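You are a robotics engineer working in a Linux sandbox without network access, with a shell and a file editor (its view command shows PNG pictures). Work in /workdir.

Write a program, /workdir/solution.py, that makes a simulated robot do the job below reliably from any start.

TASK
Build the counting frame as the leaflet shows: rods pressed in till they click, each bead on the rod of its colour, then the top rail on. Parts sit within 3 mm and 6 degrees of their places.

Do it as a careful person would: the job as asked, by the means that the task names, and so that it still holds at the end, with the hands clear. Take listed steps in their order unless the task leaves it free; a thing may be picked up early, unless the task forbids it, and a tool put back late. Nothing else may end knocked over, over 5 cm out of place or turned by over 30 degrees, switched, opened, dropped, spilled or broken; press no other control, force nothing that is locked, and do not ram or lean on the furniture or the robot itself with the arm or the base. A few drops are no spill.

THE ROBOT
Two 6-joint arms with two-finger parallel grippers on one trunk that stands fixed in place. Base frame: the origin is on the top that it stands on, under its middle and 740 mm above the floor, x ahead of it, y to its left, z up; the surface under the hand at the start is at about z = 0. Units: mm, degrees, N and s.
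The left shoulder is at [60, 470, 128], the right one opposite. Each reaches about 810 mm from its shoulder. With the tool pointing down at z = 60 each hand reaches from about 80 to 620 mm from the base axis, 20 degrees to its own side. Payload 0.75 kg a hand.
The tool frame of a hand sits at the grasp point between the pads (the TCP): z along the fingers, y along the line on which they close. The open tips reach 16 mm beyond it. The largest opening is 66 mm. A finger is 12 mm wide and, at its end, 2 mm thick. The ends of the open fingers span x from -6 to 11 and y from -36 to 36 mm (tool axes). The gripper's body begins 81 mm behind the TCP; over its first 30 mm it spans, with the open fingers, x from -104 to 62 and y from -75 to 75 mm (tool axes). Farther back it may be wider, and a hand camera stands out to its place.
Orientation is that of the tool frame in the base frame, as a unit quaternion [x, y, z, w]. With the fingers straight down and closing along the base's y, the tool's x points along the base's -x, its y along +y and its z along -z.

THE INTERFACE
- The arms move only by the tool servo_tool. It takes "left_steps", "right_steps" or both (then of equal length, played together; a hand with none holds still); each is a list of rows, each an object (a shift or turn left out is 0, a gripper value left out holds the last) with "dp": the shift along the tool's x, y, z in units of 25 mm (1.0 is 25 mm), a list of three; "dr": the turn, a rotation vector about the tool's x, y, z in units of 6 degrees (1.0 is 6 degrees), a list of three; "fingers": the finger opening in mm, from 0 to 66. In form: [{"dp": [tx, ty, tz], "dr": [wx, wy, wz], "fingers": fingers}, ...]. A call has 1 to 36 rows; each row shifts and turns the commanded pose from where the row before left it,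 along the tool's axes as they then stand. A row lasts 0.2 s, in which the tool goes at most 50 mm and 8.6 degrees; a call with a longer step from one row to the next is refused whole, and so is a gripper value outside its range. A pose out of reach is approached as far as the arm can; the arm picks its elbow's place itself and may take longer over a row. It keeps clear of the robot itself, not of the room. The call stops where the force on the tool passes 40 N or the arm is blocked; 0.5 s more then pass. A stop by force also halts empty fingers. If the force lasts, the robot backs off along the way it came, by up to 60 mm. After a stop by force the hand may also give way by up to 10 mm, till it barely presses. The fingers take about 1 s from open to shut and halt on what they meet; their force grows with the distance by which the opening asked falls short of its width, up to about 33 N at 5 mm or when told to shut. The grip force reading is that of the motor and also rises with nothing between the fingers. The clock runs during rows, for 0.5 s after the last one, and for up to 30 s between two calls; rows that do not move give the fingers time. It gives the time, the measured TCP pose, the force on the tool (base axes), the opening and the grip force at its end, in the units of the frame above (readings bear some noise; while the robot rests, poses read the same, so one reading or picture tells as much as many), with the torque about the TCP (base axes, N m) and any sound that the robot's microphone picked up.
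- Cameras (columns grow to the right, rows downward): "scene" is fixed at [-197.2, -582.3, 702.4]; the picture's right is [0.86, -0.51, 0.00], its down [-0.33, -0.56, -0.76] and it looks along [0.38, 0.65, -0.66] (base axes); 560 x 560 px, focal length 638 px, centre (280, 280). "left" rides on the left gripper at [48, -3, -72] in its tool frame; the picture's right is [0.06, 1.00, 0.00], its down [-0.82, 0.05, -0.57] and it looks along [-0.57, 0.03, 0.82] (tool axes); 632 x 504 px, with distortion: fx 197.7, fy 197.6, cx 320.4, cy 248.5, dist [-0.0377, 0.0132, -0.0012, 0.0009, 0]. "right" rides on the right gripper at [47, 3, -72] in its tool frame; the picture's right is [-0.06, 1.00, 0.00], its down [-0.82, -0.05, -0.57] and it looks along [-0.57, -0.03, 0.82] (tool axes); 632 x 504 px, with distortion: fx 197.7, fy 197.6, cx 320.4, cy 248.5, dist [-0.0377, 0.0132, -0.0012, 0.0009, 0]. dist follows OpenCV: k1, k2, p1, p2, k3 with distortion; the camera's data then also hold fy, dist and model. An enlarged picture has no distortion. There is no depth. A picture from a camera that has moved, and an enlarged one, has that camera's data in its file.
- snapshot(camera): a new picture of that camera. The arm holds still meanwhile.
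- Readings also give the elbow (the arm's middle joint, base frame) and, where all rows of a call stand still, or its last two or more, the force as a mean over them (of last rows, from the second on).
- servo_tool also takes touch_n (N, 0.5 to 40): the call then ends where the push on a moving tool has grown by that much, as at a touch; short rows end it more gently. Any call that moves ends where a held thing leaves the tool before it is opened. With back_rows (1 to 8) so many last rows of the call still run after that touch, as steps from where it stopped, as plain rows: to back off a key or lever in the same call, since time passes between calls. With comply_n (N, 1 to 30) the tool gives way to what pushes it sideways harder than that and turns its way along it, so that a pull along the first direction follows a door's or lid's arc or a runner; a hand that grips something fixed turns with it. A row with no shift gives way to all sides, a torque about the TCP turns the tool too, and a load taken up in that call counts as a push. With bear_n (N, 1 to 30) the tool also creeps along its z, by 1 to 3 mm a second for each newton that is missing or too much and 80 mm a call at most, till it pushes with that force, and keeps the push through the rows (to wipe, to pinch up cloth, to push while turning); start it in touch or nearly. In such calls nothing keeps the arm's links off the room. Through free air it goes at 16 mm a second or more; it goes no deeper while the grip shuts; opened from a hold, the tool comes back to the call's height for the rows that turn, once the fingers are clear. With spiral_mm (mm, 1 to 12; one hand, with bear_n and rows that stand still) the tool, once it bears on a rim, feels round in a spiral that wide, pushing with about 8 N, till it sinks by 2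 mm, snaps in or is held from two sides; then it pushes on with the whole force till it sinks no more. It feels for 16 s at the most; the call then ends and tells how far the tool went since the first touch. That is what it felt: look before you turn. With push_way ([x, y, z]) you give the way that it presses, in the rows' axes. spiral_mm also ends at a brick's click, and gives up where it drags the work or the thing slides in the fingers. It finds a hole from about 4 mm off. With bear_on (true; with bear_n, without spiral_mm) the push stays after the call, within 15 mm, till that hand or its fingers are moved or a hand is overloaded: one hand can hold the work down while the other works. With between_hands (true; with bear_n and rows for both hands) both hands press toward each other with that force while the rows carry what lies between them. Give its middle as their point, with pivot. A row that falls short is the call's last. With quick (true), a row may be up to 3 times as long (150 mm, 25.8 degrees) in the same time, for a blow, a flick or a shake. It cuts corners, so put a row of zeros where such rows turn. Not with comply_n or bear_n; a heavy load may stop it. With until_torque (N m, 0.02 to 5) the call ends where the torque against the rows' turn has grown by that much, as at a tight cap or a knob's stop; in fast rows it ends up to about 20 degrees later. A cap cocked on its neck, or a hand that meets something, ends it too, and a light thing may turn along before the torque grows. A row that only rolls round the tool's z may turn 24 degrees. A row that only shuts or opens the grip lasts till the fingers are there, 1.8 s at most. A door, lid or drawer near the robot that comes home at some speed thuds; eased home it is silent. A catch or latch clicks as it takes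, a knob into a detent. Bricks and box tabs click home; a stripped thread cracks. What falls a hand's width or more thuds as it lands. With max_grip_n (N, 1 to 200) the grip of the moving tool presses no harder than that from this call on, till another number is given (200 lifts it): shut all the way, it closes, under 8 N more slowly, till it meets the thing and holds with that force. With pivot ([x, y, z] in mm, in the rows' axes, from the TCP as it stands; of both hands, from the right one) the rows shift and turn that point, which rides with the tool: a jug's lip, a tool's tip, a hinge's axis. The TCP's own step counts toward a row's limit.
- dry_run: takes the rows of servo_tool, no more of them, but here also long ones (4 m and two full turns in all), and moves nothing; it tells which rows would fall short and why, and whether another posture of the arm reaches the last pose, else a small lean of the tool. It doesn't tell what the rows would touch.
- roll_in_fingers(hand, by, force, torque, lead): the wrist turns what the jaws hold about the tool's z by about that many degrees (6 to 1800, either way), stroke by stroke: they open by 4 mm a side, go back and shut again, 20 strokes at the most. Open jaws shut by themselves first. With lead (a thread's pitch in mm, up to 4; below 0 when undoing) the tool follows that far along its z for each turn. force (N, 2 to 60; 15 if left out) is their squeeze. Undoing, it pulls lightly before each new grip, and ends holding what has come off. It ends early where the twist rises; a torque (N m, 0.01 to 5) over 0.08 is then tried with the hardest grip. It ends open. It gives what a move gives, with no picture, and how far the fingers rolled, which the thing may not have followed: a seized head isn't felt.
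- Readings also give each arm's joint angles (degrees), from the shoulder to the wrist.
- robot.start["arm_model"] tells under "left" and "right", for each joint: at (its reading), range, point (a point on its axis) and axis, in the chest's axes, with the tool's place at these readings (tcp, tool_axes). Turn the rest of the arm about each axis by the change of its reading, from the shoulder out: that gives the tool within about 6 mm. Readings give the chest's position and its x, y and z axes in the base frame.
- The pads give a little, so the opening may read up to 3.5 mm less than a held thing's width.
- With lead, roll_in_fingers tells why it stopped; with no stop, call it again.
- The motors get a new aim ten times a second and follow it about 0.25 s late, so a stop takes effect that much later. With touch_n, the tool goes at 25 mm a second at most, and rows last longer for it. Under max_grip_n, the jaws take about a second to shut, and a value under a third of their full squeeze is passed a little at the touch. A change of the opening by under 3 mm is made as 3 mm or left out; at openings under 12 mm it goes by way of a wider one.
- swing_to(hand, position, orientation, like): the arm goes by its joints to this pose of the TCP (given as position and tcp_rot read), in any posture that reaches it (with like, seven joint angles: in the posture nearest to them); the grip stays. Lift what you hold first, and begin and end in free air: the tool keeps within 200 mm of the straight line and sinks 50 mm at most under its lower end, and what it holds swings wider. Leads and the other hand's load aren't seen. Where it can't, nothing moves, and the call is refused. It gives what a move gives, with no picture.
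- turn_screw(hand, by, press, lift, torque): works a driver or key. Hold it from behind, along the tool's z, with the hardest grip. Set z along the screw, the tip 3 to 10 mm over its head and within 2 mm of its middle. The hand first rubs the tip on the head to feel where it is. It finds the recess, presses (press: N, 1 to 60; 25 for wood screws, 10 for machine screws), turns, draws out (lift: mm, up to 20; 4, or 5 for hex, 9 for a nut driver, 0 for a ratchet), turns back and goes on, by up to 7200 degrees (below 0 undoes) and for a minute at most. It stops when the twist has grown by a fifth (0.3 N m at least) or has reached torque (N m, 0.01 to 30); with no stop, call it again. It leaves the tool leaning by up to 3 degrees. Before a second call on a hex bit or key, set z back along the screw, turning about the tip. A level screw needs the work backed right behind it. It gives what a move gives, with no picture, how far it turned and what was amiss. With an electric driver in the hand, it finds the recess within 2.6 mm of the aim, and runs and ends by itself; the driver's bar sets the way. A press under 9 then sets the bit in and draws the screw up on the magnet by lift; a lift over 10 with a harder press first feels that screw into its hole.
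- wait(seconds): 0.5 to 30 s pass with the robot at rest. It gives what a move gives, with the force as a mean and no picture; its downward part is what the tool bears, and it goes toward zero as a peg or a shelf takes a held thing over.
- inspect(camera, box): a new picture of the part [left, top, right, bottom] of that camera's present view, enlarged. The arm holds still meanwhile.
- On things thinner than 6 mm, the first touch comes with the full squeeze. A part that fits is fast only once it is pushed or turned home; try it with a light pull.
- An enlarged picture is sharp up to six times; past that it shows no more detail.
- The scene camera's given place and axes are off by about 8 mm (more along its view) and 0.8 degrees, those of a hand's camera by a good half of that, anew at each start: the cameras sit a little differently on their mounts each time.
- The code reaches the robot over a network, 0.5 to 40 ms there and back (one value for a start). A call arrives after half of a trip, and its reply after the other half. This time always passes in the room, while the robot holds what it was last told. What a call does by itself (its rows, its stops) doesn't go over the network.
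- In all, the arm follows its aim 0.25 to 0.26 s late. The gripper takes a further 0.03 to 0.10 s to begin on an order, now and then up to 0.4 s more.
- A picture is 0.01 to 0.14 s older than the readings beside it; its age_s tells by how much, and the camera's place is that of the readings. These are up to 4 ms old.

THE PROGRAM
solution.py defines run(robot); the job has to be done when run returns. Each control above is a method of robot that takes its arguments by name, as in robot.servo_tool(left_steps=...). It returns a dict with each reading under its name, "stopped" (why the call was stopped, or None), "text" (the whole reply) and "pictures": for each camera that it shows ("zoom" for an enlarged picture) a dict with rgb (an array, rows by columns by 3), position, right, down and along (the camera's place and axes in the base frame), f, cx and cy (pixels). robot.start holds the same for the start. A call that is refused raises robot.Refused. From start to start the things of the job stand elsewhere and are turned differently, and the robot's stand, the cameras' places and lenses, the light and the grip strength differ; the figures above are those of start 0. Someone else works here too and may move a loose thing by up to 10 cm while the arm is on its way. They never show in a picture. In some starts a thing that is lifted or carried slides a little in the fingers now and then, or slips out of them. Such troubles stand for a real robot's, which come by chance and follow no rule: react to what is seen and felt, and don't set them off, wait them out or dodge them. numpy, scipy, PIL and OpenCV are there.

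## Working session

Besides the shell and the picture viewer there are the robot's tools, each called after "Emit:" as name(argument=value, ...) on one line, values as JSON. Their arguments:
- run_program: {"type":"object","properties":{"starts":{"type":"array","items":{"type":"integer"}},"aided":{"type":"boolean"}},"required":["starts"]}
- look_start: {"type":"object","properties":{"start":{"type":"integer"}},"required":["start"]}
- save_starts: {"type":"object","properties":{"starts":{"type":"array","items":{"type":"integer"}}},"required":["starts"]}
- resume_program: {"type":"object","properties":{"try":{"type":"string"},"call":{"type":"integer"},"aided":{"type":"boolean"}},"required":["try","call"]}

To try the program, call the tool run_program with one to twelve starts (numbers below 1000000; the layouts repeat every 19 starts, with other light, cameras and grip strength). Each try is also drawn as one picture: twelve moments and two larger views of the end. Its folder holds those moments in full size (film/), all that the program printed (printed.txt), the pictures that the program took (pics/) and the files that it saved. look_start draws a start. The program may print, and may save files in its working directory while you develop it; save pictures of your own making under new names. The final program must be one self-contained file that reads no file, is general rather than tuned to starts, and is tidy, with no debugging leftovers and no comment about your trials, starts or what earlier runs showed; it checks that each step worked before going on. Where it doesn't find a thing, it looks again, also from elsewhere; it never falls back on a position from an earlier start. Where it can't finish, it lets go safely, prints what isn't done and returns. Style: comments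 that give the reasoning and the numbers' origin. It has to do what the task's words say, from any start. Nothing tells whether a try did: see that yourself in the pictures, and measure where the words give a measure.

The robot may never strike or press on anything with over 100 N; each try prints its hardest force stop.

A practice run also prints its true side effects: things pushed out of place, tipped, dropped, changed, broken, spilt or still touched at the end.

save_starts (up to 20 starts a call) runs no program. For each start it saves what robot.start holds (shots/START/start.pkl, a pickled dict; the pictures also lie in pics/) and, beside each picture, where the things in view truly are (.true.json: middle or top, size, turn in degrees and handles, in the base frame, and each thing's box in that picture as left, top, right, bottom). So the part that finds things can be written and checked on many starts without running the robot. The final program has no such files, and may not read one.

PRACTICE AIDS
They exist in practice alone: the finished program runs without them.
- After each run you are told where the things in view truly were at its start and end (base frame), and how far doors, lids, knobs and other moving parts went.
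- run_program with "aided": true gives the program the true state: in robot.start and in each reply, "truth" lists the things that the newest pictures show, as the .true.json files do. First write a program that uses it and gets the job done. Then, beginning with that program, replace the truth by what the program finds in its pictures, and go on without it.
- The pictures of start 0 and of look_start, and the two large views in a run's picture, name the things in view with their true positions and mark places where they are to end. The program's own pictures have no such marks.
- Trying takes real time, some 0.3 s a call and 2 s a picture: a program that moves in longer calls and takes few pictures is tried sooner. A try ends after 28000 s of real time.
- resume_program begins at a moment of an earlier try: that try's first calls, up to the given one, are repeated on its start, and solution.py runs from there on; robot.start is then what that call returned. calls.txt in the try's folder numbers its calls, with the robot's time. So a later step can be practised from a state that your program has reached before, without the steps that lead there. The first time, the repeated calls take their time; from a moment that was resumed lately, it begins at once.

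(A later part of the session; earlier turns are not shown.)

```bash
cd /workdir && ls && wc -l src/*.py && cat mk.sh dev/mkinj.sh && cat src/10_geom.py src/20_arm.py
```

```text
__pycache__
dev
mk.sh
mont.py
pics
runs
shots
solution.py
src
start0
v
  100 src/10_geom.py
  266 src/20_arm.py
  230 src/30_vision.py
  214 src/40_parts.py
  105 src/45_find.py
   64 src/50_room.py
  232 src/60_hand.py
   74 src/70_calibrate.py
  119 src/75_plan.py
  419 src/80_job.py
 1823 total
#!/bin/bash
cd /workdir; cat src/*.py dev/log.py > solution.py; python -m py_compile solution.py && python -m pyflakes solution.py 2>/dev/null | head
#!/bin/bash
# mkinj.sh "{drops}" last_step
cd /workdir; (cat src/*.py dev/log.py; echo "DROPS=$1"; cat dev/inject.py; echo "
_work=Job.work
def work(self):
    do=self.do
    def do2(step):
        if 13-len(self.todo)>$2: self.todo=[]; raise KeyboardInterrupt
        do(step)
    self.do=do2
    try: _work(self)
    except KeyboardInterrupt: pass
Job.work=work") > solution.py; python -m py_compile solution.py
from contextlib import contextmanager
from itertools import islice, permutations, product

import cv2
import numpy as np
from scipy.ndimage import gaussian_filter1d
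from scipy.optimize import least_squares
from scipy.spatial.transform import Rotation

# ------------------------------------------------------------------ geometry
# Lengths are in mm and angles in degrees; a pose is a 4 x 4 matrix.

UP = np.array([0.0, 0.0, 1.0])


def pose(rot=None, pos=(0, 0, 0)):
    rot = np.eye(3) if rot is None else np.asarray(rot)
    pos = np.asarray(pos, float)
    out = np.zeros(np.broadcast_shapes(rot.shape[:-2], pos.shape[:-1]) + (4, 4))
    out[..., :3, :3], out[..., :3, 3], out[..., 3, 3] = rot, pos, 1
    return out


def inv(m):
    return np.linalg.inv(m)


def apply(m, points):
    return np.asarray(points, float) @ m[:3, :3].T + m[:3, 3]


def turn(vec):
    """Rotation matrix (or a stack of them) of a rotation vector."""
    return Rotation.from_rotvec(vec, degrees=True).as_matrix()


def turn_of(rot):
    return Rotation.from_matrix(rot).as_rotvec(degrees=True)


def nudge(x):
    """Pose of a small shift x[:3] and turn x[3:]."""
    return pose(turn(x[3:]), x[:3])


def flat(x, y, yaw, z=0.0):
    """Pose of a thing that stands level."""
    return pose(turn(UP * yaw), (x, y, z))


def shifted(m, by):
    return pose(pos=by) @ m


def yaw_of(m):
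    return np.degrees(np.arctan2(m[1, 0], m[0, 0]))


def unit(v):
    return v / (np.linalg.norm(v, axis=-1, keepdims=True) + 1e-12)


def wrap(angle):
    return (angle + 180) % 360 - 180


def angle_about(axis, u, v):
    """Signed turn about axis that takes u to v."""
    along = (u @ axis) * (v @ axis)
    return np.degrees(np.arctan2(np.cross(u, v) @ axis, np.sum(u * v, -1) - along))


def angle_between(u, v):
    return np.degrees(np.arccos(np.clip(np.sum(unit(u) * unit(v), -1), -1, 1)))


def pointing(axis):
    """Axes with x along this one and y level."""
    side = unit(np.cross(UP, axis) + (0, 1e-6, 0))
    return np.array([axis, side, np.cross(axis, side)]).T


def downward(heading, lean=0.0):
    """Tool axes with the fingers down and the camera looking toward heading;
    with lean, the fingers point that far toward heading as well."""
    return turn(UP * heading) @ turn([0, -lean, 0]) @ np.diag([-1.0, 1.0, -1.0])


def between(a, b, step=25.0, swing=7.0):
    """Poses along the straight way from a (left out) to b."""
    vec = turn_of(a[:3, :3].T @ b[:3, :3])
    way = b[:3, 3] - a[:3, 3]
    count = int(max(np.linalg.norm(way) / step, np.linalg.norm(vec) / swing)) + 1
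    share = np.arange(1, count + 1)[:, None] / count
    return pose(a[:3, :3] @ turn(share * vec), a[:3, 3] + share * way)


class Trouble(Exception):
    """A step did not work; the caller may look again and retry."""


# ------------------------------------------------------------------ the arms

JOINTS = [0, 1, 3, 4, 5, 6]   # the third of the seven readings has no range
STIFFNESS = np.array([800, 4600, 4000, 1500, 1500, 200])   # N mm per degree, measured by pressing


class Chain:
    """Kinematics of one arm, from robot.start["arm_model"]."""

    def __init__(self, start, side):
        model = start["arm_model"][side]
        chest = pose(Rotation.from_matrix(np.array(start["chest axes"]).T).as_matrix(),
                     start["chest position"])
        self.at = np.array(model["at"])[JOINTS]
        self.limits = np.array(model["range"])[JOINTS]
        self.points = apply(chest, np.array(model["point"])[JOINTS])
        self.axes = unit(np.array(model["axis"])[JOINTS] @ chest[:3, :3].T)
        self.home = chest @ pose(Rotation.from_matrix(np.array(model["tool_axes"]).T).as_matrix(),
                                 model["tcp"])
        self.shoulder = self.points[1]

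    def spin(self, joint, angle):
        return turn(np.multiply.outer(angle - self.at[joint], self.axes[joint]))

    def forward(self, q):
        m = np.eye(4)
        for j, point in enumerate(self.points):
            rot = self.spin(j, np.asarray(q)[..., j])
            m = m @ pose(rot, point - rot @ point)
        return m @ self.home

    def forearm(self, q):
        """Points from the elbow to the wrist, for a stack of joint angles."""
        shoulder, elbow, wrist = self.points[[1, 2, 4]]
        upper = self.spin(0, q[:, 0]) @ self.spin(1, q[:, 1])
        along = upper @ self.spin(2, q[:, 2]) @ (wrist - elbow)
        return (shoulder + upper @ (elbow - shoulder))[:, None] + np.linspace(0, 1, 9)[:, None] * along[:, None]

    def inverse(self, tool):
        """Joint angles for a pose or a stack of poses, elbow up and wrist bent
        down as at the start. The three wrist axes meet in one point, so that
        point fixes the first three joints. Out of reach, the elbow comes out
        straight, which in_range refuses."""
        tools = tool.reshape(-1, 4, 4)
        shoulder, elbow, wrist = self.points[[1, 2, 4]]
        upper, fore = np.linalg.norm(elbow - shoulder), np.linalg.norm(wrist - elbow)
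        goal = (tools @ np.append(apply(inv(self.home), wrist), 1))[:, :3] - shoulder

        def inner_angle(span):
            return np.degrees(np.arccos(np.clip(
                (upper ** 2 + fore ** 2 - span ** 2) / (2 * upper * fore), -1, 1)))

        q = np.tile(self.at, (len(tools), 1))
        q[:, 0] += angle_about(self.axes[0], wrist - shoulder, goal)
        q[:, 2] += inner_angle(np.linalg.norm(wrist - shoulder)) - inner_angle(np.linalg.norm(goal, axis=1))
        folded = elbow - shoulder + self.spin(2, q[:, 2]) @ (wrist - elbow)
        q[:, 1] += angle_about(self.axes[1], folded, np.einsum("nji,nj->ni", self.spin(0, q[:, 0]), goal))
        arm = self.spin(0, q[:, 0]) @ self.spin(1, q[:, 1]) @ self.spin(2, q[:, 2])
        rest = arm.transpose(0, 2, 1) @ tools[:, :3, :3]
        home_x, _, home_z = self.home[:3, :3].T
        q[:, 3] += angle_about(self.axes[3], home_z, rest[:, :, 2])
        q[:, 4] += angle_between(wrist - elbow, rest[:, :, 2]) - angle_between(wrist - elbow, home_z)
        rest = (self.spin(3, q[:, 3]) @ self.spin(4, q[:, 4])).transpose(0, 2, 1) @ rest
        q[:, 5] += angle_about(self.axes[5], home_x, rest[:, :, 0])
        return wrap(q).reshape(tool.shape[:-2] + (6,))

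    def in_range(self, q, spare=0):
        """The joints keep 3 degrees, their play, from their ends, and elbow and
        wrist stay bent, away from their singular postures. Plans keep some degrees spare."""
        inside = np.all((q > self.limits[:, 0] + 3 + spare) & (q < self.limits[:, 1] - 3 - spare), -1)
        return inside & (q[..., 2] > 18 + 1.5 * spare) & (q[..., 4] > 10 + 2 * spare)

    def jacobian(self, q, point=(0, 0, 0)):
        """Shift of a point of the tool and turn of the tool per degree of each joint."""
        now, moved = self.forward(q), self.forward(q + 0.01 * np.eye(6))
        shift = (moved @ np.append(point, 1))[:, :3] - apply(now, point)
        return np.hstack([shift, turn_of(moved[:, :3, :3] @ now[:3, :3].T)]).T / 0.01


class Arm:
    """One arm: its readings, its true pose, and moves that allow for its play."""

    def __init__(self, robot, side):
        self.robot, self.side = robot, side
        self.sign = 1 if side == "left" else -1
        self.chain = Chain(robot.start, side)
        self.zero = np.zeros(6)       # true minus read joint angles, set by calibrate
        self.stand = np.eye(4)        # how far the arm's foot is from its drawn place, likewise
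        self.clicked = False          # set by any click that is heard
        self.pressing = 0.0           # the force that the last lowering ended with
        self.read(robot.start)
        camera = robot.start["pictures"][side]
        axes = Rotation.from_matrix(np.array([camera[k] for k in ("right", "down", "along")]).T)
        self.mount = inv(self.chain.home) @ pose(axes.as_matrix(), camera["position"])
        self.command, self.in_step = self.q.copy(), False

    def read(self, reply):
        """Joint readings come in steps of 0.1 degrees, which is 0.9 mm at the
        hand; the TCP reading (0.1 mm) refines them."""
        self.reply = reply
        q = np.array(reply[self.side + "_joint angles"])[JOINTS]
        now = self.chain.forward(q)
        rot = Rotation.from_quat(reply[self.side + "_tcp_rot"]).as_matrix()
        miss = np.r_[reply[self.side + "_position"] - now[:3, 3], turn_of(rot @ now[:3, :3].T)]
        weight = 1 / np.array([0.1, 0.1, 0.1, 0.05, 0.05, 0.05])
        system = np.vstack([self.chain.jacobian(q) * weight[:, None], np.eye(6) / 0.04])
        self.q = q + np.linalg.lstsq(system, np.r_[miss * weight, np.zeros(6)], rcond=None)[0]
        self.width = reply[self.side + "_width"]
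        self.force = np.array(reply[self.side + "_contact_force"])
        self.clicked |= any(sound in line for line in reply.get("text", "").splitlines()
                            for sound in ("snap", "click") if line.startswith("heard"))

    def tool_at(self, q):
        return self.stand @ self.chain.forward(q + self.zero)

    @property
    def tool(self):
        return self.tool_at(self.q)

    def joints_for(self, tool):
        return self.chain.inverse(inv(self.stand) @ tool) - self.zero

    def reaches(self, tool):
        return self.chain.in_range(self.joints_for(tool), 4)

    def rows(self, commands, step=45, swing=8.4):
        """Joint commands as rows, one row each unless it would be too long."""
        last, rows = self.chain.forward(self.command), []
        for goal in self.chain.forward(np.array(commands)):
            for nxt in between(last, goal, step, swing):
                change = inv(last) @ nxt
                rows.append({"dp": (change[:3, 3] / 25).tolist(),
                             "dr": (turn_of(change[:3, :3]) / 6).tolist()})
                last = nxt
        return rows

    def allows(self, path):
        """Whether the robot, which keeps clear of its own body, would go through these joint angles."""
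        chosen = np.unique(np.linspace(0, len(path) - 1, 30).round().astype(int))
        rows = self.rows(path[chosen], step=1000, swing=180)
        return "short" not in self.robot.dry_run(**{self.side + "_steps": rows})["text"]

    def send(self, commands, fingers=None, rest=0, **options):
        """Play joint commands. Gives whether they were played to their end."""
        rows = self.rows(commands)
        if fingers is not None:
            rows[0]["fingers"] = float(fingers)
        rows += [{}] * rest
        for first in range(0, len(rows), 36):
            reply = self.robot.servo_tool(**{self.side + "_steps": rows[first:first + 36]}, **options)
            self.read(reply)
            if reply["stopped"] or "out of reach" in reply["text"]:
                # The robot has put its command back to about where the tool is.
                self.command, self.in_step = self.q.copy(), False
                return False
        self.command = np.array(commands[-1])
        return True

    def lag(self, q):
        """How far friction keeps each joint behind its command while its angle
        falls (row 0) or grows (row 1). The shoulder also sags, the more the
        farther out the elbow and the hand are."""
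        shoulder, elbow = self.chain.points[1:3]
        outward = self.chain.spin(0, q[0]) @ np.cross(self.chain.axes[1], UP)
        upper = self.chain.spin(0, q[0]) @ self.chain.spin(1, q[1]) @ (elbow - shoulder)
        load = (0.85 * upper + 1.3 * (self.chain.forward(q)[:3, 3] - shoulder)) @ outward / 100
        return np.array([[-0.15, -0.6 - 0.22 * load, -0.72, -0.17, -0.2, -0.15],
                         [0.15, 0.4 - 0.085 * load, -0.03, 0.1, 0.2, 0.15]])

    def get_in_step(self):
        """Rows are relative to a command that is never read out, and its tally
        here drifts; swing_to sets it outright. Midway in the play, nothing moves."""
        self.command = self.q + self.lag(self.q).mean(0)
        goal = self.chain.forward(self.command)
        self.read(self.robot.swing_to(hand=self.side, position=goal[:3, 3].tolist(),
                                      orientation=Rotation.from_matrix(goal[:3, :3]).as_quat().tolist()))
        self.in_step = True

    def follow(self, path, **options):
        """Go through joint angles, each joint commanded ahead by its lag. A
        joint that is already in place keeps its command and so stays put."""
        reached, command, commands = self.q, self.command, []
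        for q in path:
            moves = np.abs(q - reached) > 0.06
            command = np.where(moves, q + np.where(q > reached, *self.lag(q)[::-1]), command)
            reached = np.where(moves, q, reached)
            commands.append(command)
        return self.send(commands, **options)

    def fine_joints(self, goal, point):
        """Waist (sideways), shoulder (height) and wrist (in and out) make the fine moves.
        The elbow has more play; it stands in where a leaning wrist no longer moves in and out."""
        ways = unit(self.chain.jacobian(self.joints_for(goal) + self.zero, point)[:3].T)
        return [0, 1, 4 if abs(np.linalg.det(ways[[0, 1, 4]])) > 0.35 else 2]

    def trim(self, goal, point=(0, 0, 0), within=0.5, high=1.2):
        """Bring a point of the tool to where the goal pose puts it. A joint that slips
        comes to rest about a mm off at random, so each is asked again only while it is off."""
        fine = self.fine_joints(goal, point)
        for n in range(16):
            miss = apply(goal, point) - apply(self.tool, point)
            levers = self.chain.jacobian(self.q + self.zero, point)[:3, fine]
            change = np.linalg.solve(levers, miss)
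            # The shoulder's share is let be while the height is good, so the others make up for it.
            if abs(miss[2]) < high:
                change = np.insert(np.linalg.solve(levers[:2, [0, 2]], miss[:2]), 1, 0)
            off = np.abs(change) * np.linalg.norm(levers, axis=0) > within * (1 + n / 16)
            if not off.any():
                return True
            way = np.sign(change)
            asked = self.q[fine] + change + np.where(way > 0, *self.lag(self.q)[::-1, fine])
            # One that hasn't answered yet is asked a little harder.
            asked = way * np.maximum(way * asked, way * self.command[fine] + 0.07)
            command = self.q + self.lag(self.q).mean(0)   # midway in their play, the others don't creep
            command[fine] = np.where(off, asked, command[fine])
            if not self.send([command]):
                break
        return False

    def lifted(self, goal, point, height):
        """The pose from which lower() arrives at the goal: a point of the tool
        straight above its place there, all but the fine joints already as they will be."""
        q, fine = self.joints_for(goal), self.fine_joints(goal, point)
        for _ in range(3):
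            miss = apply(goal, point) + UP * height - apply(self.tool_at(q), point)
            q[fine] += np.linalg.solve(self.chain.jacobian(q + self.zero, point)[:3, fine], miss)
        return self.tool_at(q)

    def lower(self, goal, point, force, short=0.0):
        """Lower a point of the tool in short steps to where the goal pose puts it
        (or that far short of it), but end at a click or when it presses with this force.
        Gives the height that is lacking.

        The force reading carries too much friction to tell a light touch; how far
        the shoulder stays behind tells it better. The other joints are commanded
        ahead by what that force bends them, so that the push is straight."""
        target, asked, self.pressing = apply(goal, point) + UP * short, self.q[1], 0.0
        fine = self.fine_joints(goal, point)
        for _ in range(40):
            miss = target - apply(self.tool, point)
            if miss[2] > -0.7 or self.clicked or self.pressing > force:
                break
            levers = self.chain.jacobian(self.q + self.zero, point)[:3]
            bend = -levers[2] * np.degrees(1) / STIFFNESS   # degrees per N
            step = max(0.3, 3 * bend[1])
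            miss[2] = max(miss[2], step * levers[2, 1])
            change = np.zeros(6)
            change[fine] = np.linalg.solve(levers[:, fine], miss)
            lag = self.lag(self.q)
            off = np.abs(change) * np.linalg.norm(levers, axis=0) > 0.7
            command = self.q + np.where(off, change + np.where(change > 0, *lag[::-1]), lag.mean(0))
            command += max(0.0, self.pressing) * bend
            asked += step
            command[1] = asked + lag[1, 1]
            went = self.send([command])
            self.pressing = (asked - self.q[1]) / bend[1] if went else np.inf
        return (apply(self.tool, point) - target)[2]

    def relax(self):
        """Stop pressing, without moving."""
        self.send([self.q + self.lag(self.q).mean(0)])

    def grip(self, opening, rest=1, **options):
        return self.send([self.command], fingers=opening, rest=rest, **options)
```

```bash
cd /workdir && cat src/30_vision.py src/40_parts.py
```

```text
# -------------------------------------------------------------------- vision

# Hue (degrees), least and most saturation, least brightness of what is looked
# for, after the picture is balanced so that the mat has the colour MAT_RGB.
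MAT_RGB = np.array([0.40, 0.50, 0.425])
COLOURS = {"mat": (85, 175, 0.10, 0.55, 0.2),
           "lit mat": (85, 175, 0.10, 0.55, 0.35),   # brighter than its mirror image on the fingers
           "wood": (16, 40, 0.36, 0.76, 0.16),
           "red": (-15, 14, 0.48, 1.0, 0.25),
           "blue": (200, 250, 0.46, 1.0, 0.22),
           "yellow": (41, 62, 0.53, 1.0, 0.30),
           "cream": (30, 84, 0.03, 0.28, 0.48),      # the rods
           "grey": (0, 360, 0.0, 0.09, 0.3),         # the tray
           "paper": (0, 360, 0.0, 0.20, 0.62)}


def white_balance(rgb):
    """Channel gains that give the mat, the only green thing, its usual colour."""
    rgb = cv2.blur(rgb.astype(np.float32) / 255, (5, 5))
    hue, saturation, value = cv2.split(cv2.cvtColor(rgb, cv2.COLOR_RGB2HSV))
    green = (hue > 85) & (hue < 175) & (saturation > 0.1) & (value > 0.15)
    return MAT_RGB / np.median(rgb[green], 0)


class Picture:
    """A picture together with the true pose of the camera that took it."""

    def __init__(self, data, camera, gains):
        self.camera = camera
        self.focal = np.array([data["f"], data.get("fy", data["f"])])
        self.centre = np.array([data["cx"], data["cy"]]) - 0.5   # pixel middles are whole numbers here
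        self.lens = np.array(data.get("dist", np.zeros(5)))
        self.rgb = (data["rgb"] * gains / 255).astype(np.float32)
        self.size = np.array(self.rgb.shape[1::-1])
        self.clear = np.ones(self.rgb.shape[:2], np.uint8)   # 0 where a held part blocks the view
        self.light = self.rgb ** 2.2   # blur shifts an edge unless it is sought in linear light
        self.hsv = cv2.cvtColor(cv2.GaussianBlur(self.rgb, (0, 0), 0.8), cv2.COLOR_RGB2HSV)

    def through_lens(self, x, y):
        k1, k2, p1, p2, k3 = self.lens
        r2 = x * x + y * y
        gain = 1 + r2 * (k1 + r2 * (k2 + r2 * k3))
        return np.stack([x * gain + 2 * p1 * x * y + p2 * (r2 + 2 * x * x),
                         y * gain + p1 * (r2 + 2 * y * y) + 2 * p2 * x * y], -1) * self.focal + self.centre

    def pixel(self, points):
        """Where points lie in the picture; what is behind the camera lands outside it."""
        p = apply(inv(self.camera), points)
        depth = np.maximum(p[..., 2], 0.4 * np.hypot(p[..., 0], p[..., 1]) + 1e-6)
        return self.through_lens(p[..., 0] / depth, p[..., 1] / depth)

    def on_level(self, pixels, z):
        """Where the lines of sight of pixels meet the height z."""
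        ray = (pixels - self.centre) / self.focal
        for _ in range(8):
            ray += (pixels - self.through_lens(ray[..., 0], ray[..., 1])) / self.focal
        ray = np.insert(ray, 2, 1, -1) @ self.camera[:3, :3].T
        return self.camera[:3, 3] + ray * (z - self.camera[2, 3]) / np.minimum(ray[..., 2:], -1e-3)

    def blot_out(self, points):
        cv2.fillConvexPoly(self.clear, cv2.convexHull(self.pixel(points).astype(np.int32)), 0)

    def shows(self, pixels):
        return np.all((pixels > 4) & (pixels < self.size - 5), -1) & (sample(self.clear, pixels[None])[0] > 0)

    def mask(self, colour):
        low, high, weak, strong, dark = COLOURS[colour]
        hue, saturation, value = cv2.split(self.hsv)
        return (((hue - low) % 360 <= high - low) & (saturation >= weak) & (saturation <= strong)
                & (value > dark) & (self.clear > 0))

    def patches(self, colour):
        """The outlines, in pixels, of all but the smallest patches of a colour."""
        outlines, _ = cv2.findContours(self.mask(colour).astype(np.uint8), cv2.RETR_EXTERNAL, cv2.CHAIN_APPROX_NONE)
        return [outline[:, 0].astype(float) for outline in outlines if cv2.contourArea(outline) > 25]

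    def share(self, colour, points):
        """Share of the points that show this colour."""
        if len(points) == 0:
            return 0.0
        return float(np.mean(sample(self.mask(colour).astype(np.float32), self.pixel(points)[None])))

    def edges(self, points, tangents, reach):
        """Seek the edge across each outline point, within reach (mm). Gives its
        pixel, the direction of the search and whether there is an edge."""
        middle = self.pixel(points)
        along = unit(self.pixel(points + 0.2 * tangents) - middle)
        across = along @ np.array([[0.0, 1.0], [-1.0, 0.0]])
        span = max(1.5, reach * self.scale(points))
        steps = np.arange(-span - 3, span + 3.01, 0.25)
        line = middle[:, None] + steps[:, None] * across[:, None]
        profile = sum(sample(self.light, line + k * along[:, None]) for k in (-1.5, 0, 1.5)) / 3
        slope = np.linalg.norm(gaussian_filter1d(profile, 3.5, axis=1, order=1), axis=2)
        peaks = (slope >= np.roll(slope, 1, 1)) & (slope > np.roll(slope, -1, 1)) & (np.abs(steps) <= span)
        # The root keeps a strong edge nearby from outweighing a fair one in the right place.
        best = np.argmax(peaks * np.sqrt(slope) * np.exp(-0.7 * (steps / span) ** 2), 1)
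        rows = np.arange(len(best))
        before, peak, after = (slope[rows, best + k] for k in (-1, 0, 1))
        offset = steps[best] + 0.125 * np.clip((before - after) / (before - 2 * peak + after - 1e-12), -1, 1)
        grain = 0.0002 + 0.007 * profile[rows, best].mean(1) ** 0.55   # twice the slope that grain makes
        found = peaks[rows, best] & (peak > grain) & self.shows(middle)
        return middle + offset[:, None] * across, across, found

    def scale(self, points):
        """Pixels per mm at these points."""
        return self.focal[0] / max(20.0, np.median(apply(inv(self.camera), points)[:, 2]))


def sample(image, pixels):
    return cv2.remap(image, pixels.astype(np.float32), None, cv2.INTER_LINEAR, borderMode=cv2.BORDER_CONSTANT)


def ring(centre, radius, count=16):
    """Points and tangents of a level circle."""
    angle = np.arange(count) * 2 * np.pi / count
    out = np.stack([np.cos(angle), np.sin(angle), 0 * angle], 1)
    return np.asarray(centre, float) + radius * out, np.cross(UP, out)


def stroke(a, b, spacing=4.0):
    """Points and tangents of a straight edge."""
    a, b = np.asarray(a, float), np.asarray(b, float)
    count = max(2, int(np.linalg.norm(b - a) / spacing))
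    return a + (np.arange(count)[:, None] + 0.5) / count * (b - a), np.tile(unit(b - a), (count, 1))


def silhouette(profile, eye, spacing):
    """Points and tangents of the outline of a convex turned body, seen from eye.
    profile lists its radii and heights."""
    cloud = np.vstack([ring((0, 0, z), radius, 72)[0] for radius, z in profile])
    sight = unit(cloud.mean(0) - eye)
    plane = np.linalg.svd(sight[None])[2][1:]
    rays = cloud - eye
    hull = cloud[cv2.convexHull((rays @ plane.T / (rays @ sight)[:, None] * 1000).astype(np.float32),
                                returnPoints=False)[:, 0]]
    hull = np.vstack([hull, hull[:1]])
    # Spread the points evenly as the eye sees them.
    way = np.r_[0, np.cumsum(np.linalg.norm(np.diff(hull @ plane.T, axis=0), axis=1))]
    steps = np.arange(spacing / 2, way[-1] - 0.3, spacing)
    before, points, after = (np.stack([np.interp(steps + k, way, hull[:, i]) for i in range(3)], 1)
                             for k in (-0.3, 0, 0.3))
    return points, unit(after - before)


def joined(parts):
    return tuple(np.vstack(column) for column in zip(*parts))


class Fit:
    """Pose of a thing, found by laying its outline on the edges in a picture.

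    outline(eye) gives points and tangents in the thing's own frame. slack says
    how far it may be shifted and turned (about pivot) from the guess; reach,
    how far the first edges are sought from the guess shifted by first."""

    def __init__(self, picture, outline, guess, slack, reach=4.0, pivot=(0, 0, 0), first=(0, 0, 0)):
        x, slack, pivot = np.r_[first, np.zeros(3)], np.asarray(slack, float), pose(pos=pivot)

        def moved(x):
            return guess @ pivot @ nudge(x) @ inv(pivot)

        self.pose, self.support, self.doubt, self.stray = moved(x), 0.0, slack, 0.0
        for span in (reach, reach, reach / 2, reach / 4, 0.6):
            points, tangents = outline(apply(inv(self.pose), picture.camera[:3, 3]))
            placed = apply(self.pose, points)
            seen, across, found = picture.edges(placed, tangents @ self.pose[:3, :3].T, span)
            if found.sum() < 8:
                return
            noise = max(0.4, span * picture.scale(placed) / 4)
            # Neighbouring points err alike, so that all of them count as about 25.
            weight = np.sqrt(min(1.0, 25 / found.sum()))

            def misses(x):
                off = picture.pixel(apply(moved(x), points[found])) - seen[found]
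                return np.sum(off * across[found], 1) / noise

            def cost(x):
                miss = misses(x)
                return np.r_[weight * np.sign(miss) * np.sqrt(np.log1p(miss ** 2)), x / slack]

            result = least_squares(cost, x, x_scale=slack, max_nfev=15)
            x = result.x
            self.pose = moved(x)
        self.hits = np.zeros(len(points), bool)
        self.hits[found] = np.abs(misses(x)) < 2
        self.support, self.stray = self.hits.mean(), np.linalg.norm(x / slack)
        self.doubt = np.sqrt(np.diag(np.linalg.inv(result.jac.T @ result.jac)))


GRID = 2.0   # mm per cell of the maps below


def ground_map(pictures, colour, heights, middle, span):
    """Map of the table around middle: 1 where a thing of that colour stands,
    -1 on the mat, 0 where that isn't seen. A place belongs to a block only if
    the block shows at both its foot's and its top's height, which takes the
    side faces out."""
    steps = np.arange(-span, span + 1, GRID)
    places = np.stack(np.meshgrid(middle[0] + steps, middle[1] + steps), -1)
    votes = []
    for picture in pictures:
        signs = picture.mask(colour).astype(np.float32) - picture.mask("mat")
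        votes.append(np.min([sample(signs, picture.pixel(np.insert(places, 2, z, -1))) for z in heights], 0))
    return (np.sum(votes, 0) / np.maximum(1, np.sum(np.abs(votes), 0))).astype(np.float32), places


def best_rectangle(ground, places, length, width, yaws=range(0, 180, 3), open_side=False):
    """Score (1 at best) and pose of the rectangle that is fullest inside and
    has the most mat around it. With open_side, what lies on its +y side doesn't count."""

    def mean_over(part):
        """Cells that aren't seen, as in deep shade, are left out as long as they are few."""
        total, seen = (cv2.filter2D(values, -1, (part / part.sum()).astype(np.float32),
                                    borderType=cv2.BORDER_CONSTANT) for values in (ground, np.abs(ground)))
        return total / np.maximum(seen, 0.6)

    half = np.hypot(length, width) / 2 // GRID + 8
    cells = np.insert(np.stack(np.meshgrid(*[np.arange(-half, half + 1) * GRID] * 2), -1), 2, 0, -1)
    best = (-1.0, None)
    for yaw in yaws:
        own = cells @ turn(UP * yaw)
        outside = np.maximum(np.abs(own[..., 0]) - length / 2, np.abs(own[..., 1]) - width / 2)
        rim = (outside > 0) & (outside < 12) & ~(open_side & (own[..., 1] > 0))
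        full, around = mean_over(outside <= 0), mean_over(rim)
        score = 0.5 * np.minimum(full, -around) + 0.25 * (full - around)
        cell = np.unravel_index(score.argmax(), score.shape)
        if score[cell] > best[0]:
            best = (float(score[cell]), flat(*places[cell], yaw))
    return best

# ----------------------------------------------------------------- the parts
# Sizes are measured on the parts. A thing's own frame has its origin in the
# middle of its underside, z up and x along its length.

PITCH = 62.0                                 # between the holes of base and rail
ROD_COLOURS = ("red", "blue", "yellow")      # the dots along the base's x
BEADS = {"red": 3, "blue": 2, "yellow": 4}   # in the leaflet's order
PAD = 11.0                                   # the pads pinch about 5 mm behind the fingertips (z = 16)
LEVEL = (20, 20, 1.5, 0.4, 0.4, 8)           # slack of a thing that lies flat; z and tilt allow for the arm


class Shape:
    """What is the same for all parts of a kind. The fingers close along its y."""
    spins = np.arange(0, 360, 15)   # turns about z that leave it the same
    is_round = True
    clear = 40.0                    # this far above their grip, the fingers are free of it
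    offsets = (0,)                  # how far along it the grip can be moved for mere carrying
    steepest = 50                   # and how far the fingers may lean then
    rests = [np.eye(4)]             # its poses when it is laid down at the origin

    def grasp(self, lean, offset=0):
        """The tool's pose in the part's frame."""
        axes = downward(0, lean)
        lengthwise = np.eye(3)[self.size.argmax()]
        return pose(axes, UP * self.grip_height + lengthwise * offset - PAD * axes[:, 2])

    def grasps(self, for_fitting):
        """Grasps with what speaks against them, the plainest first. A part that
        is only to be laid elsewhere can be held in more ways."""
        leans, offsets = range(-self.steepest, self.steepest + 1, 10), self.offsets
        if for_fitting:
            leans, offsets = self.leans, (0,)
        return sorted(((0.4 * abs(lean) + 0.1 * abs(offset), self.grasp(lean, offset))
                       for lean in leans for offset in offsets), key=lambda entry: entry[0])

    def ways(self, place):
        """All poses in which it stands just as it does in this one."""
        return place @ pose(turn(np.outer(self.spins, UP)))

    def fit_askew(self, picture, middle, axis):
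        """Of a part that lies anyhow, about this middle and with its length along this
        axis. The guess can be a cm off, so the search begins from several places, and
        again from the best. Wrong fits reach a support of 0.8, or lie in the table."""
        pivot, slack = UP * self.size[2] / 2, (12, 12, 12, 15, 15, 0.01 if self.is_round else 15)
        aside, fits = unit(np.cross(middle - picture.camera[:3, 3], axis)), []
        for axes in self.attitudes(axis):
            guess = pose(axes, middle - axes @ pivot)
            for way in (aside, axis) * 2:
                fits.append(max((Fit(picture, self.full_outline, shifted(guess, way * by), slack, 8, pivot)
                                 for by in (0, -7, 7, -14, 14)), key=lambda fit: fit.support))
                guess = fits[-1].pose
        fit = max(fits, key=lambda fit: fit.support)
        return fit if fit.support > 0.82 and apply(fit.pose, pivot)[2] > 2 else None

    @property
    def thickness(self):
        return self.size[1]

    @property
    def corners(self):
        return np.array([(x, y, z) for z in (1, 0) for x, y in ((-1, -1), (1, -1), (1, 1), (-1, 1))]
                        ) * self.size * [0.5, 0.5, 1]

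    @property
    def cloud(self):
        """Points all over its box."""
        lines = [np.linspace(low, high, 2 + int((high - low) / 12))
                 for low, high in zip(self.corners.min(0), self.corners.max(0))]
        return np.stack(np.meshgrid(*lines), -1).reshape(-1, 3)


class Board(Shape):
    """A wooden block with three holes in a row."""
    spins, is_round = np.array([0, 180]), False
    leans = (0, 10, -10, 20, -20, 30, -30, 40, -40)
    grip_height, opening, offsets = 7.0, 44.0, (0, 35, -35, 65, -65)
    tint, rests = "wood", [flat(0, 0, yaw) for yaw in range(0, 180, 45)]

    def __init__(self, name, size, pitch, dots=False):
        self.name, self.size = name, np.array(size, float)
        self.holes = np.array([[k * pitch, 0, size[2]] for k in (-1, 0, 1)])
        self.dots = self.holes - [0, 28, 0] if dots else []
        self.face = self.cloud[self.cloud[:, 2] == size[2]]

    def outline(self, eye):
        top = self.corners[:4]
        return joined([stroke(a, b) for a, b in zip(top, np.roll(top, -1, 0))]
                      + [ring(dot, 6) for dot in self.dots])

    def full_outline(self, eye):
        """With the holes, which stand in for ends that can't be seen."""
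        return joined([self.outline(eye)] + [ring(hole - UP, 4, 14) for hole in self.holes])

    held_outline = full_outline

    def is_under(self, place, points):
        return np.all(np.abs(apply(inv(place), points)[..., :2]) < self.size[:2] / 2, -1)

    def attitudes(self, axis):
        return [pointing(axis)]

    def seek(self, pictures, middle, span):
        ground = ground_map(pictures, "wood", (1, self.size[2] - 1), middle, span)
        return best_rectangle(*ground, *self.size[:2])

    def shows(self, picture, place, colour, inset=3):
        """Share of its top, as far as that is in the picture, that has this colour."""
        face = apply(place, self.face * (1 - 2 * inset / self.size * [1, 1, 0]))
        face = face[picture.shows(picture.pixel(face))]
        return picture.share(colour, face) if len(face) > 12 else 0.0

    def has_left(self, picture, place):
        """Whether the mat shows where it was. The outer 12 mm don't count, as the
        hands themselves drag things a little."""
        return self.shows(picture, place, "lit mat", inset=12) > 0.2

    def fit(self, picture, guess):
        """None if it isn't there. Its long edges would also fit if it had been
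        slid along them, so its ends count too, and no mat may show on it. The
        fingers and a held rail can hide two thirds of its outline."""
        fit = Fit(picture, self.outline, guess, LEVEL, 6)
        crosswise = np.abs(self.outline(None)[1][:, 1]) > 0.7
        there = (fit.support > 0.2 and fit.hits[crosswise].sum() >= 5
                 and self.shows(picture, fit.pose, "mat") < 0.05 and self.shows(picture, fit.pose, "wood") > 0.2)
        return fit if there else None


class Rod(Shape):
    name, size = "rod", np.array([10.0, 10.0, 124.0])
    shoulder = 108.0      # above it is the pin, 7 mm thick, that takes the rail
    sunk = 20.0           # how deep it sits in the base (21 in the block)
    grip_height = 82.0    # the fingertips stay well above the base, the palm above the pin
    opening, clear = 30.0, 68.0
    leans = (0, 10, 20, 30, 40, 50, 60, -10, -20, -30, -40, -50, -60)   # from 50 on, they serve a lying rod too
    tint, steepest, offsets = "cream", 130, (0, 18, -35, -70)
    rests = [np.eye(4)] + [flat(0, 0, yaw) @ pose(turn([0, 90, 0]), (-62, 0, 5)) for yaw in range(0, 360, 45)]

    def attitudes(self, axis):
        return [np.eye(3)] + [pointing(way * axis) @ turn([0, 90, 0]) for way in (1, -1)]

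    def outline(self, eye, hidden=(0, 0)):
        """hidden is a stretch of its length that can't be seen."""
        body = silhouette([(3.8, 0), (5, 2), (5, 107)], eye, 1.5)
        pin = silhouette([(3.5, 108), (3.5, 121.5), (2.3, 124)], eye, 1.0)
        points, tangents = joined([body, pin])
        z = points[:, 2]
        shown = ((z < 105) | (z > 112)) & ~((z >= hidden[0]) & (z < hidden[1]))
        return points[shown], tangents[shown]

    full_outline = outline

    def held_outline(self, eye):
        return self.outline(eye, hidden=(self.grip_height - 10, 105))

    def fit(self, picture, guess):
        """Its foot may be in a hole."""
        fit = Fit(picture, lambda eye: self.outline(eye, hidden=(-1, 24)), guess, (4, 4, 1, 2.5, 2.5, 0.01), 6,
                  UP * self.sunk)
        return fit if fit.support > 0.7 else None


class PinHeldRod(Rod):
    """A rod that is taken by its pin, the fingertips just above its shoulder."""
    thickness, grip_height, clear = 7.0, Rod.shoulder + 6.5, 36.0


class Bead(Shape):
    name, size = "bead", np.array([34.0, 34.0, 15.0])
    grip_height, opening = 7.5, 46.0
    leans = (0, 10, 20, 30)
    profile = [(10.8 + 6.2 * np.cos(angle), 7.5 + side * (1.3 + 6.2 * np.sin(angle)))
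               for angle in np.linspace(0, np.pi / 2, 7) for side in (-1, 1)]

    def outline(self, eye):
        return joined([silhouette(self.profile, eye, 2.0), ring((0, 0, 13.6), 5.6, 20)])

    full_outline = held_outline = outline

    def attitudes(self, axis):
        return [np.eye(3)] + [turn(turn(UP * heading)[0] * tilt) for tilt in (30, 80) for heading in range(0, 360, 72)]

    def fit(self, picture, guess):
        fit = Fit(picture, self.outline, guess, (6, 6, 2, 2, 2, 0.01), 4, UP * 7.5)
        return fit if fit.support > 0.6 else None

    def shows(self, picture, place, colour):
        return picture.share(colour, apply(place, ring((0, 0, 14), 11)[0]))

    def tops_stack(self, picture, seat):
        """The beads on a rod look much alike, so the outline has to fit better here than one bead lower."""
        here, below = (Fit(picture, self.outline, shifted(seat, -UP * drop), (0.8, 0.8, 0.8, 1, 1, 0.01), 1.5).support
                       for drop in (0, self.size[2]))
        return here > max(0.45, below + 0.05)


BASE = Board("base", (210, 76, 28), PITCH, dots=True)
BLOCK = Board("rod block", (160, 55, 28), 50)
RAIL = Board("top rail", (170, 26, 14), PITCH)
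ROD, PIN, BEAD = Rod(), PinHeldRod(), Bead()


class Part:
    """One thing. place is its pose in the room; held, its pose in the tool."""

    def __init__(self, shape, place, colour=None):
        self.shape, self.place, self.colour, self.held = shape, place, colour, None

    @property
    def middle(self):
        return apply(self.place, UP * self.shape.size[2] / 2)

    def __str__(self):
        return f"{self.colour} bead" if self.colour else self.shape.name
```

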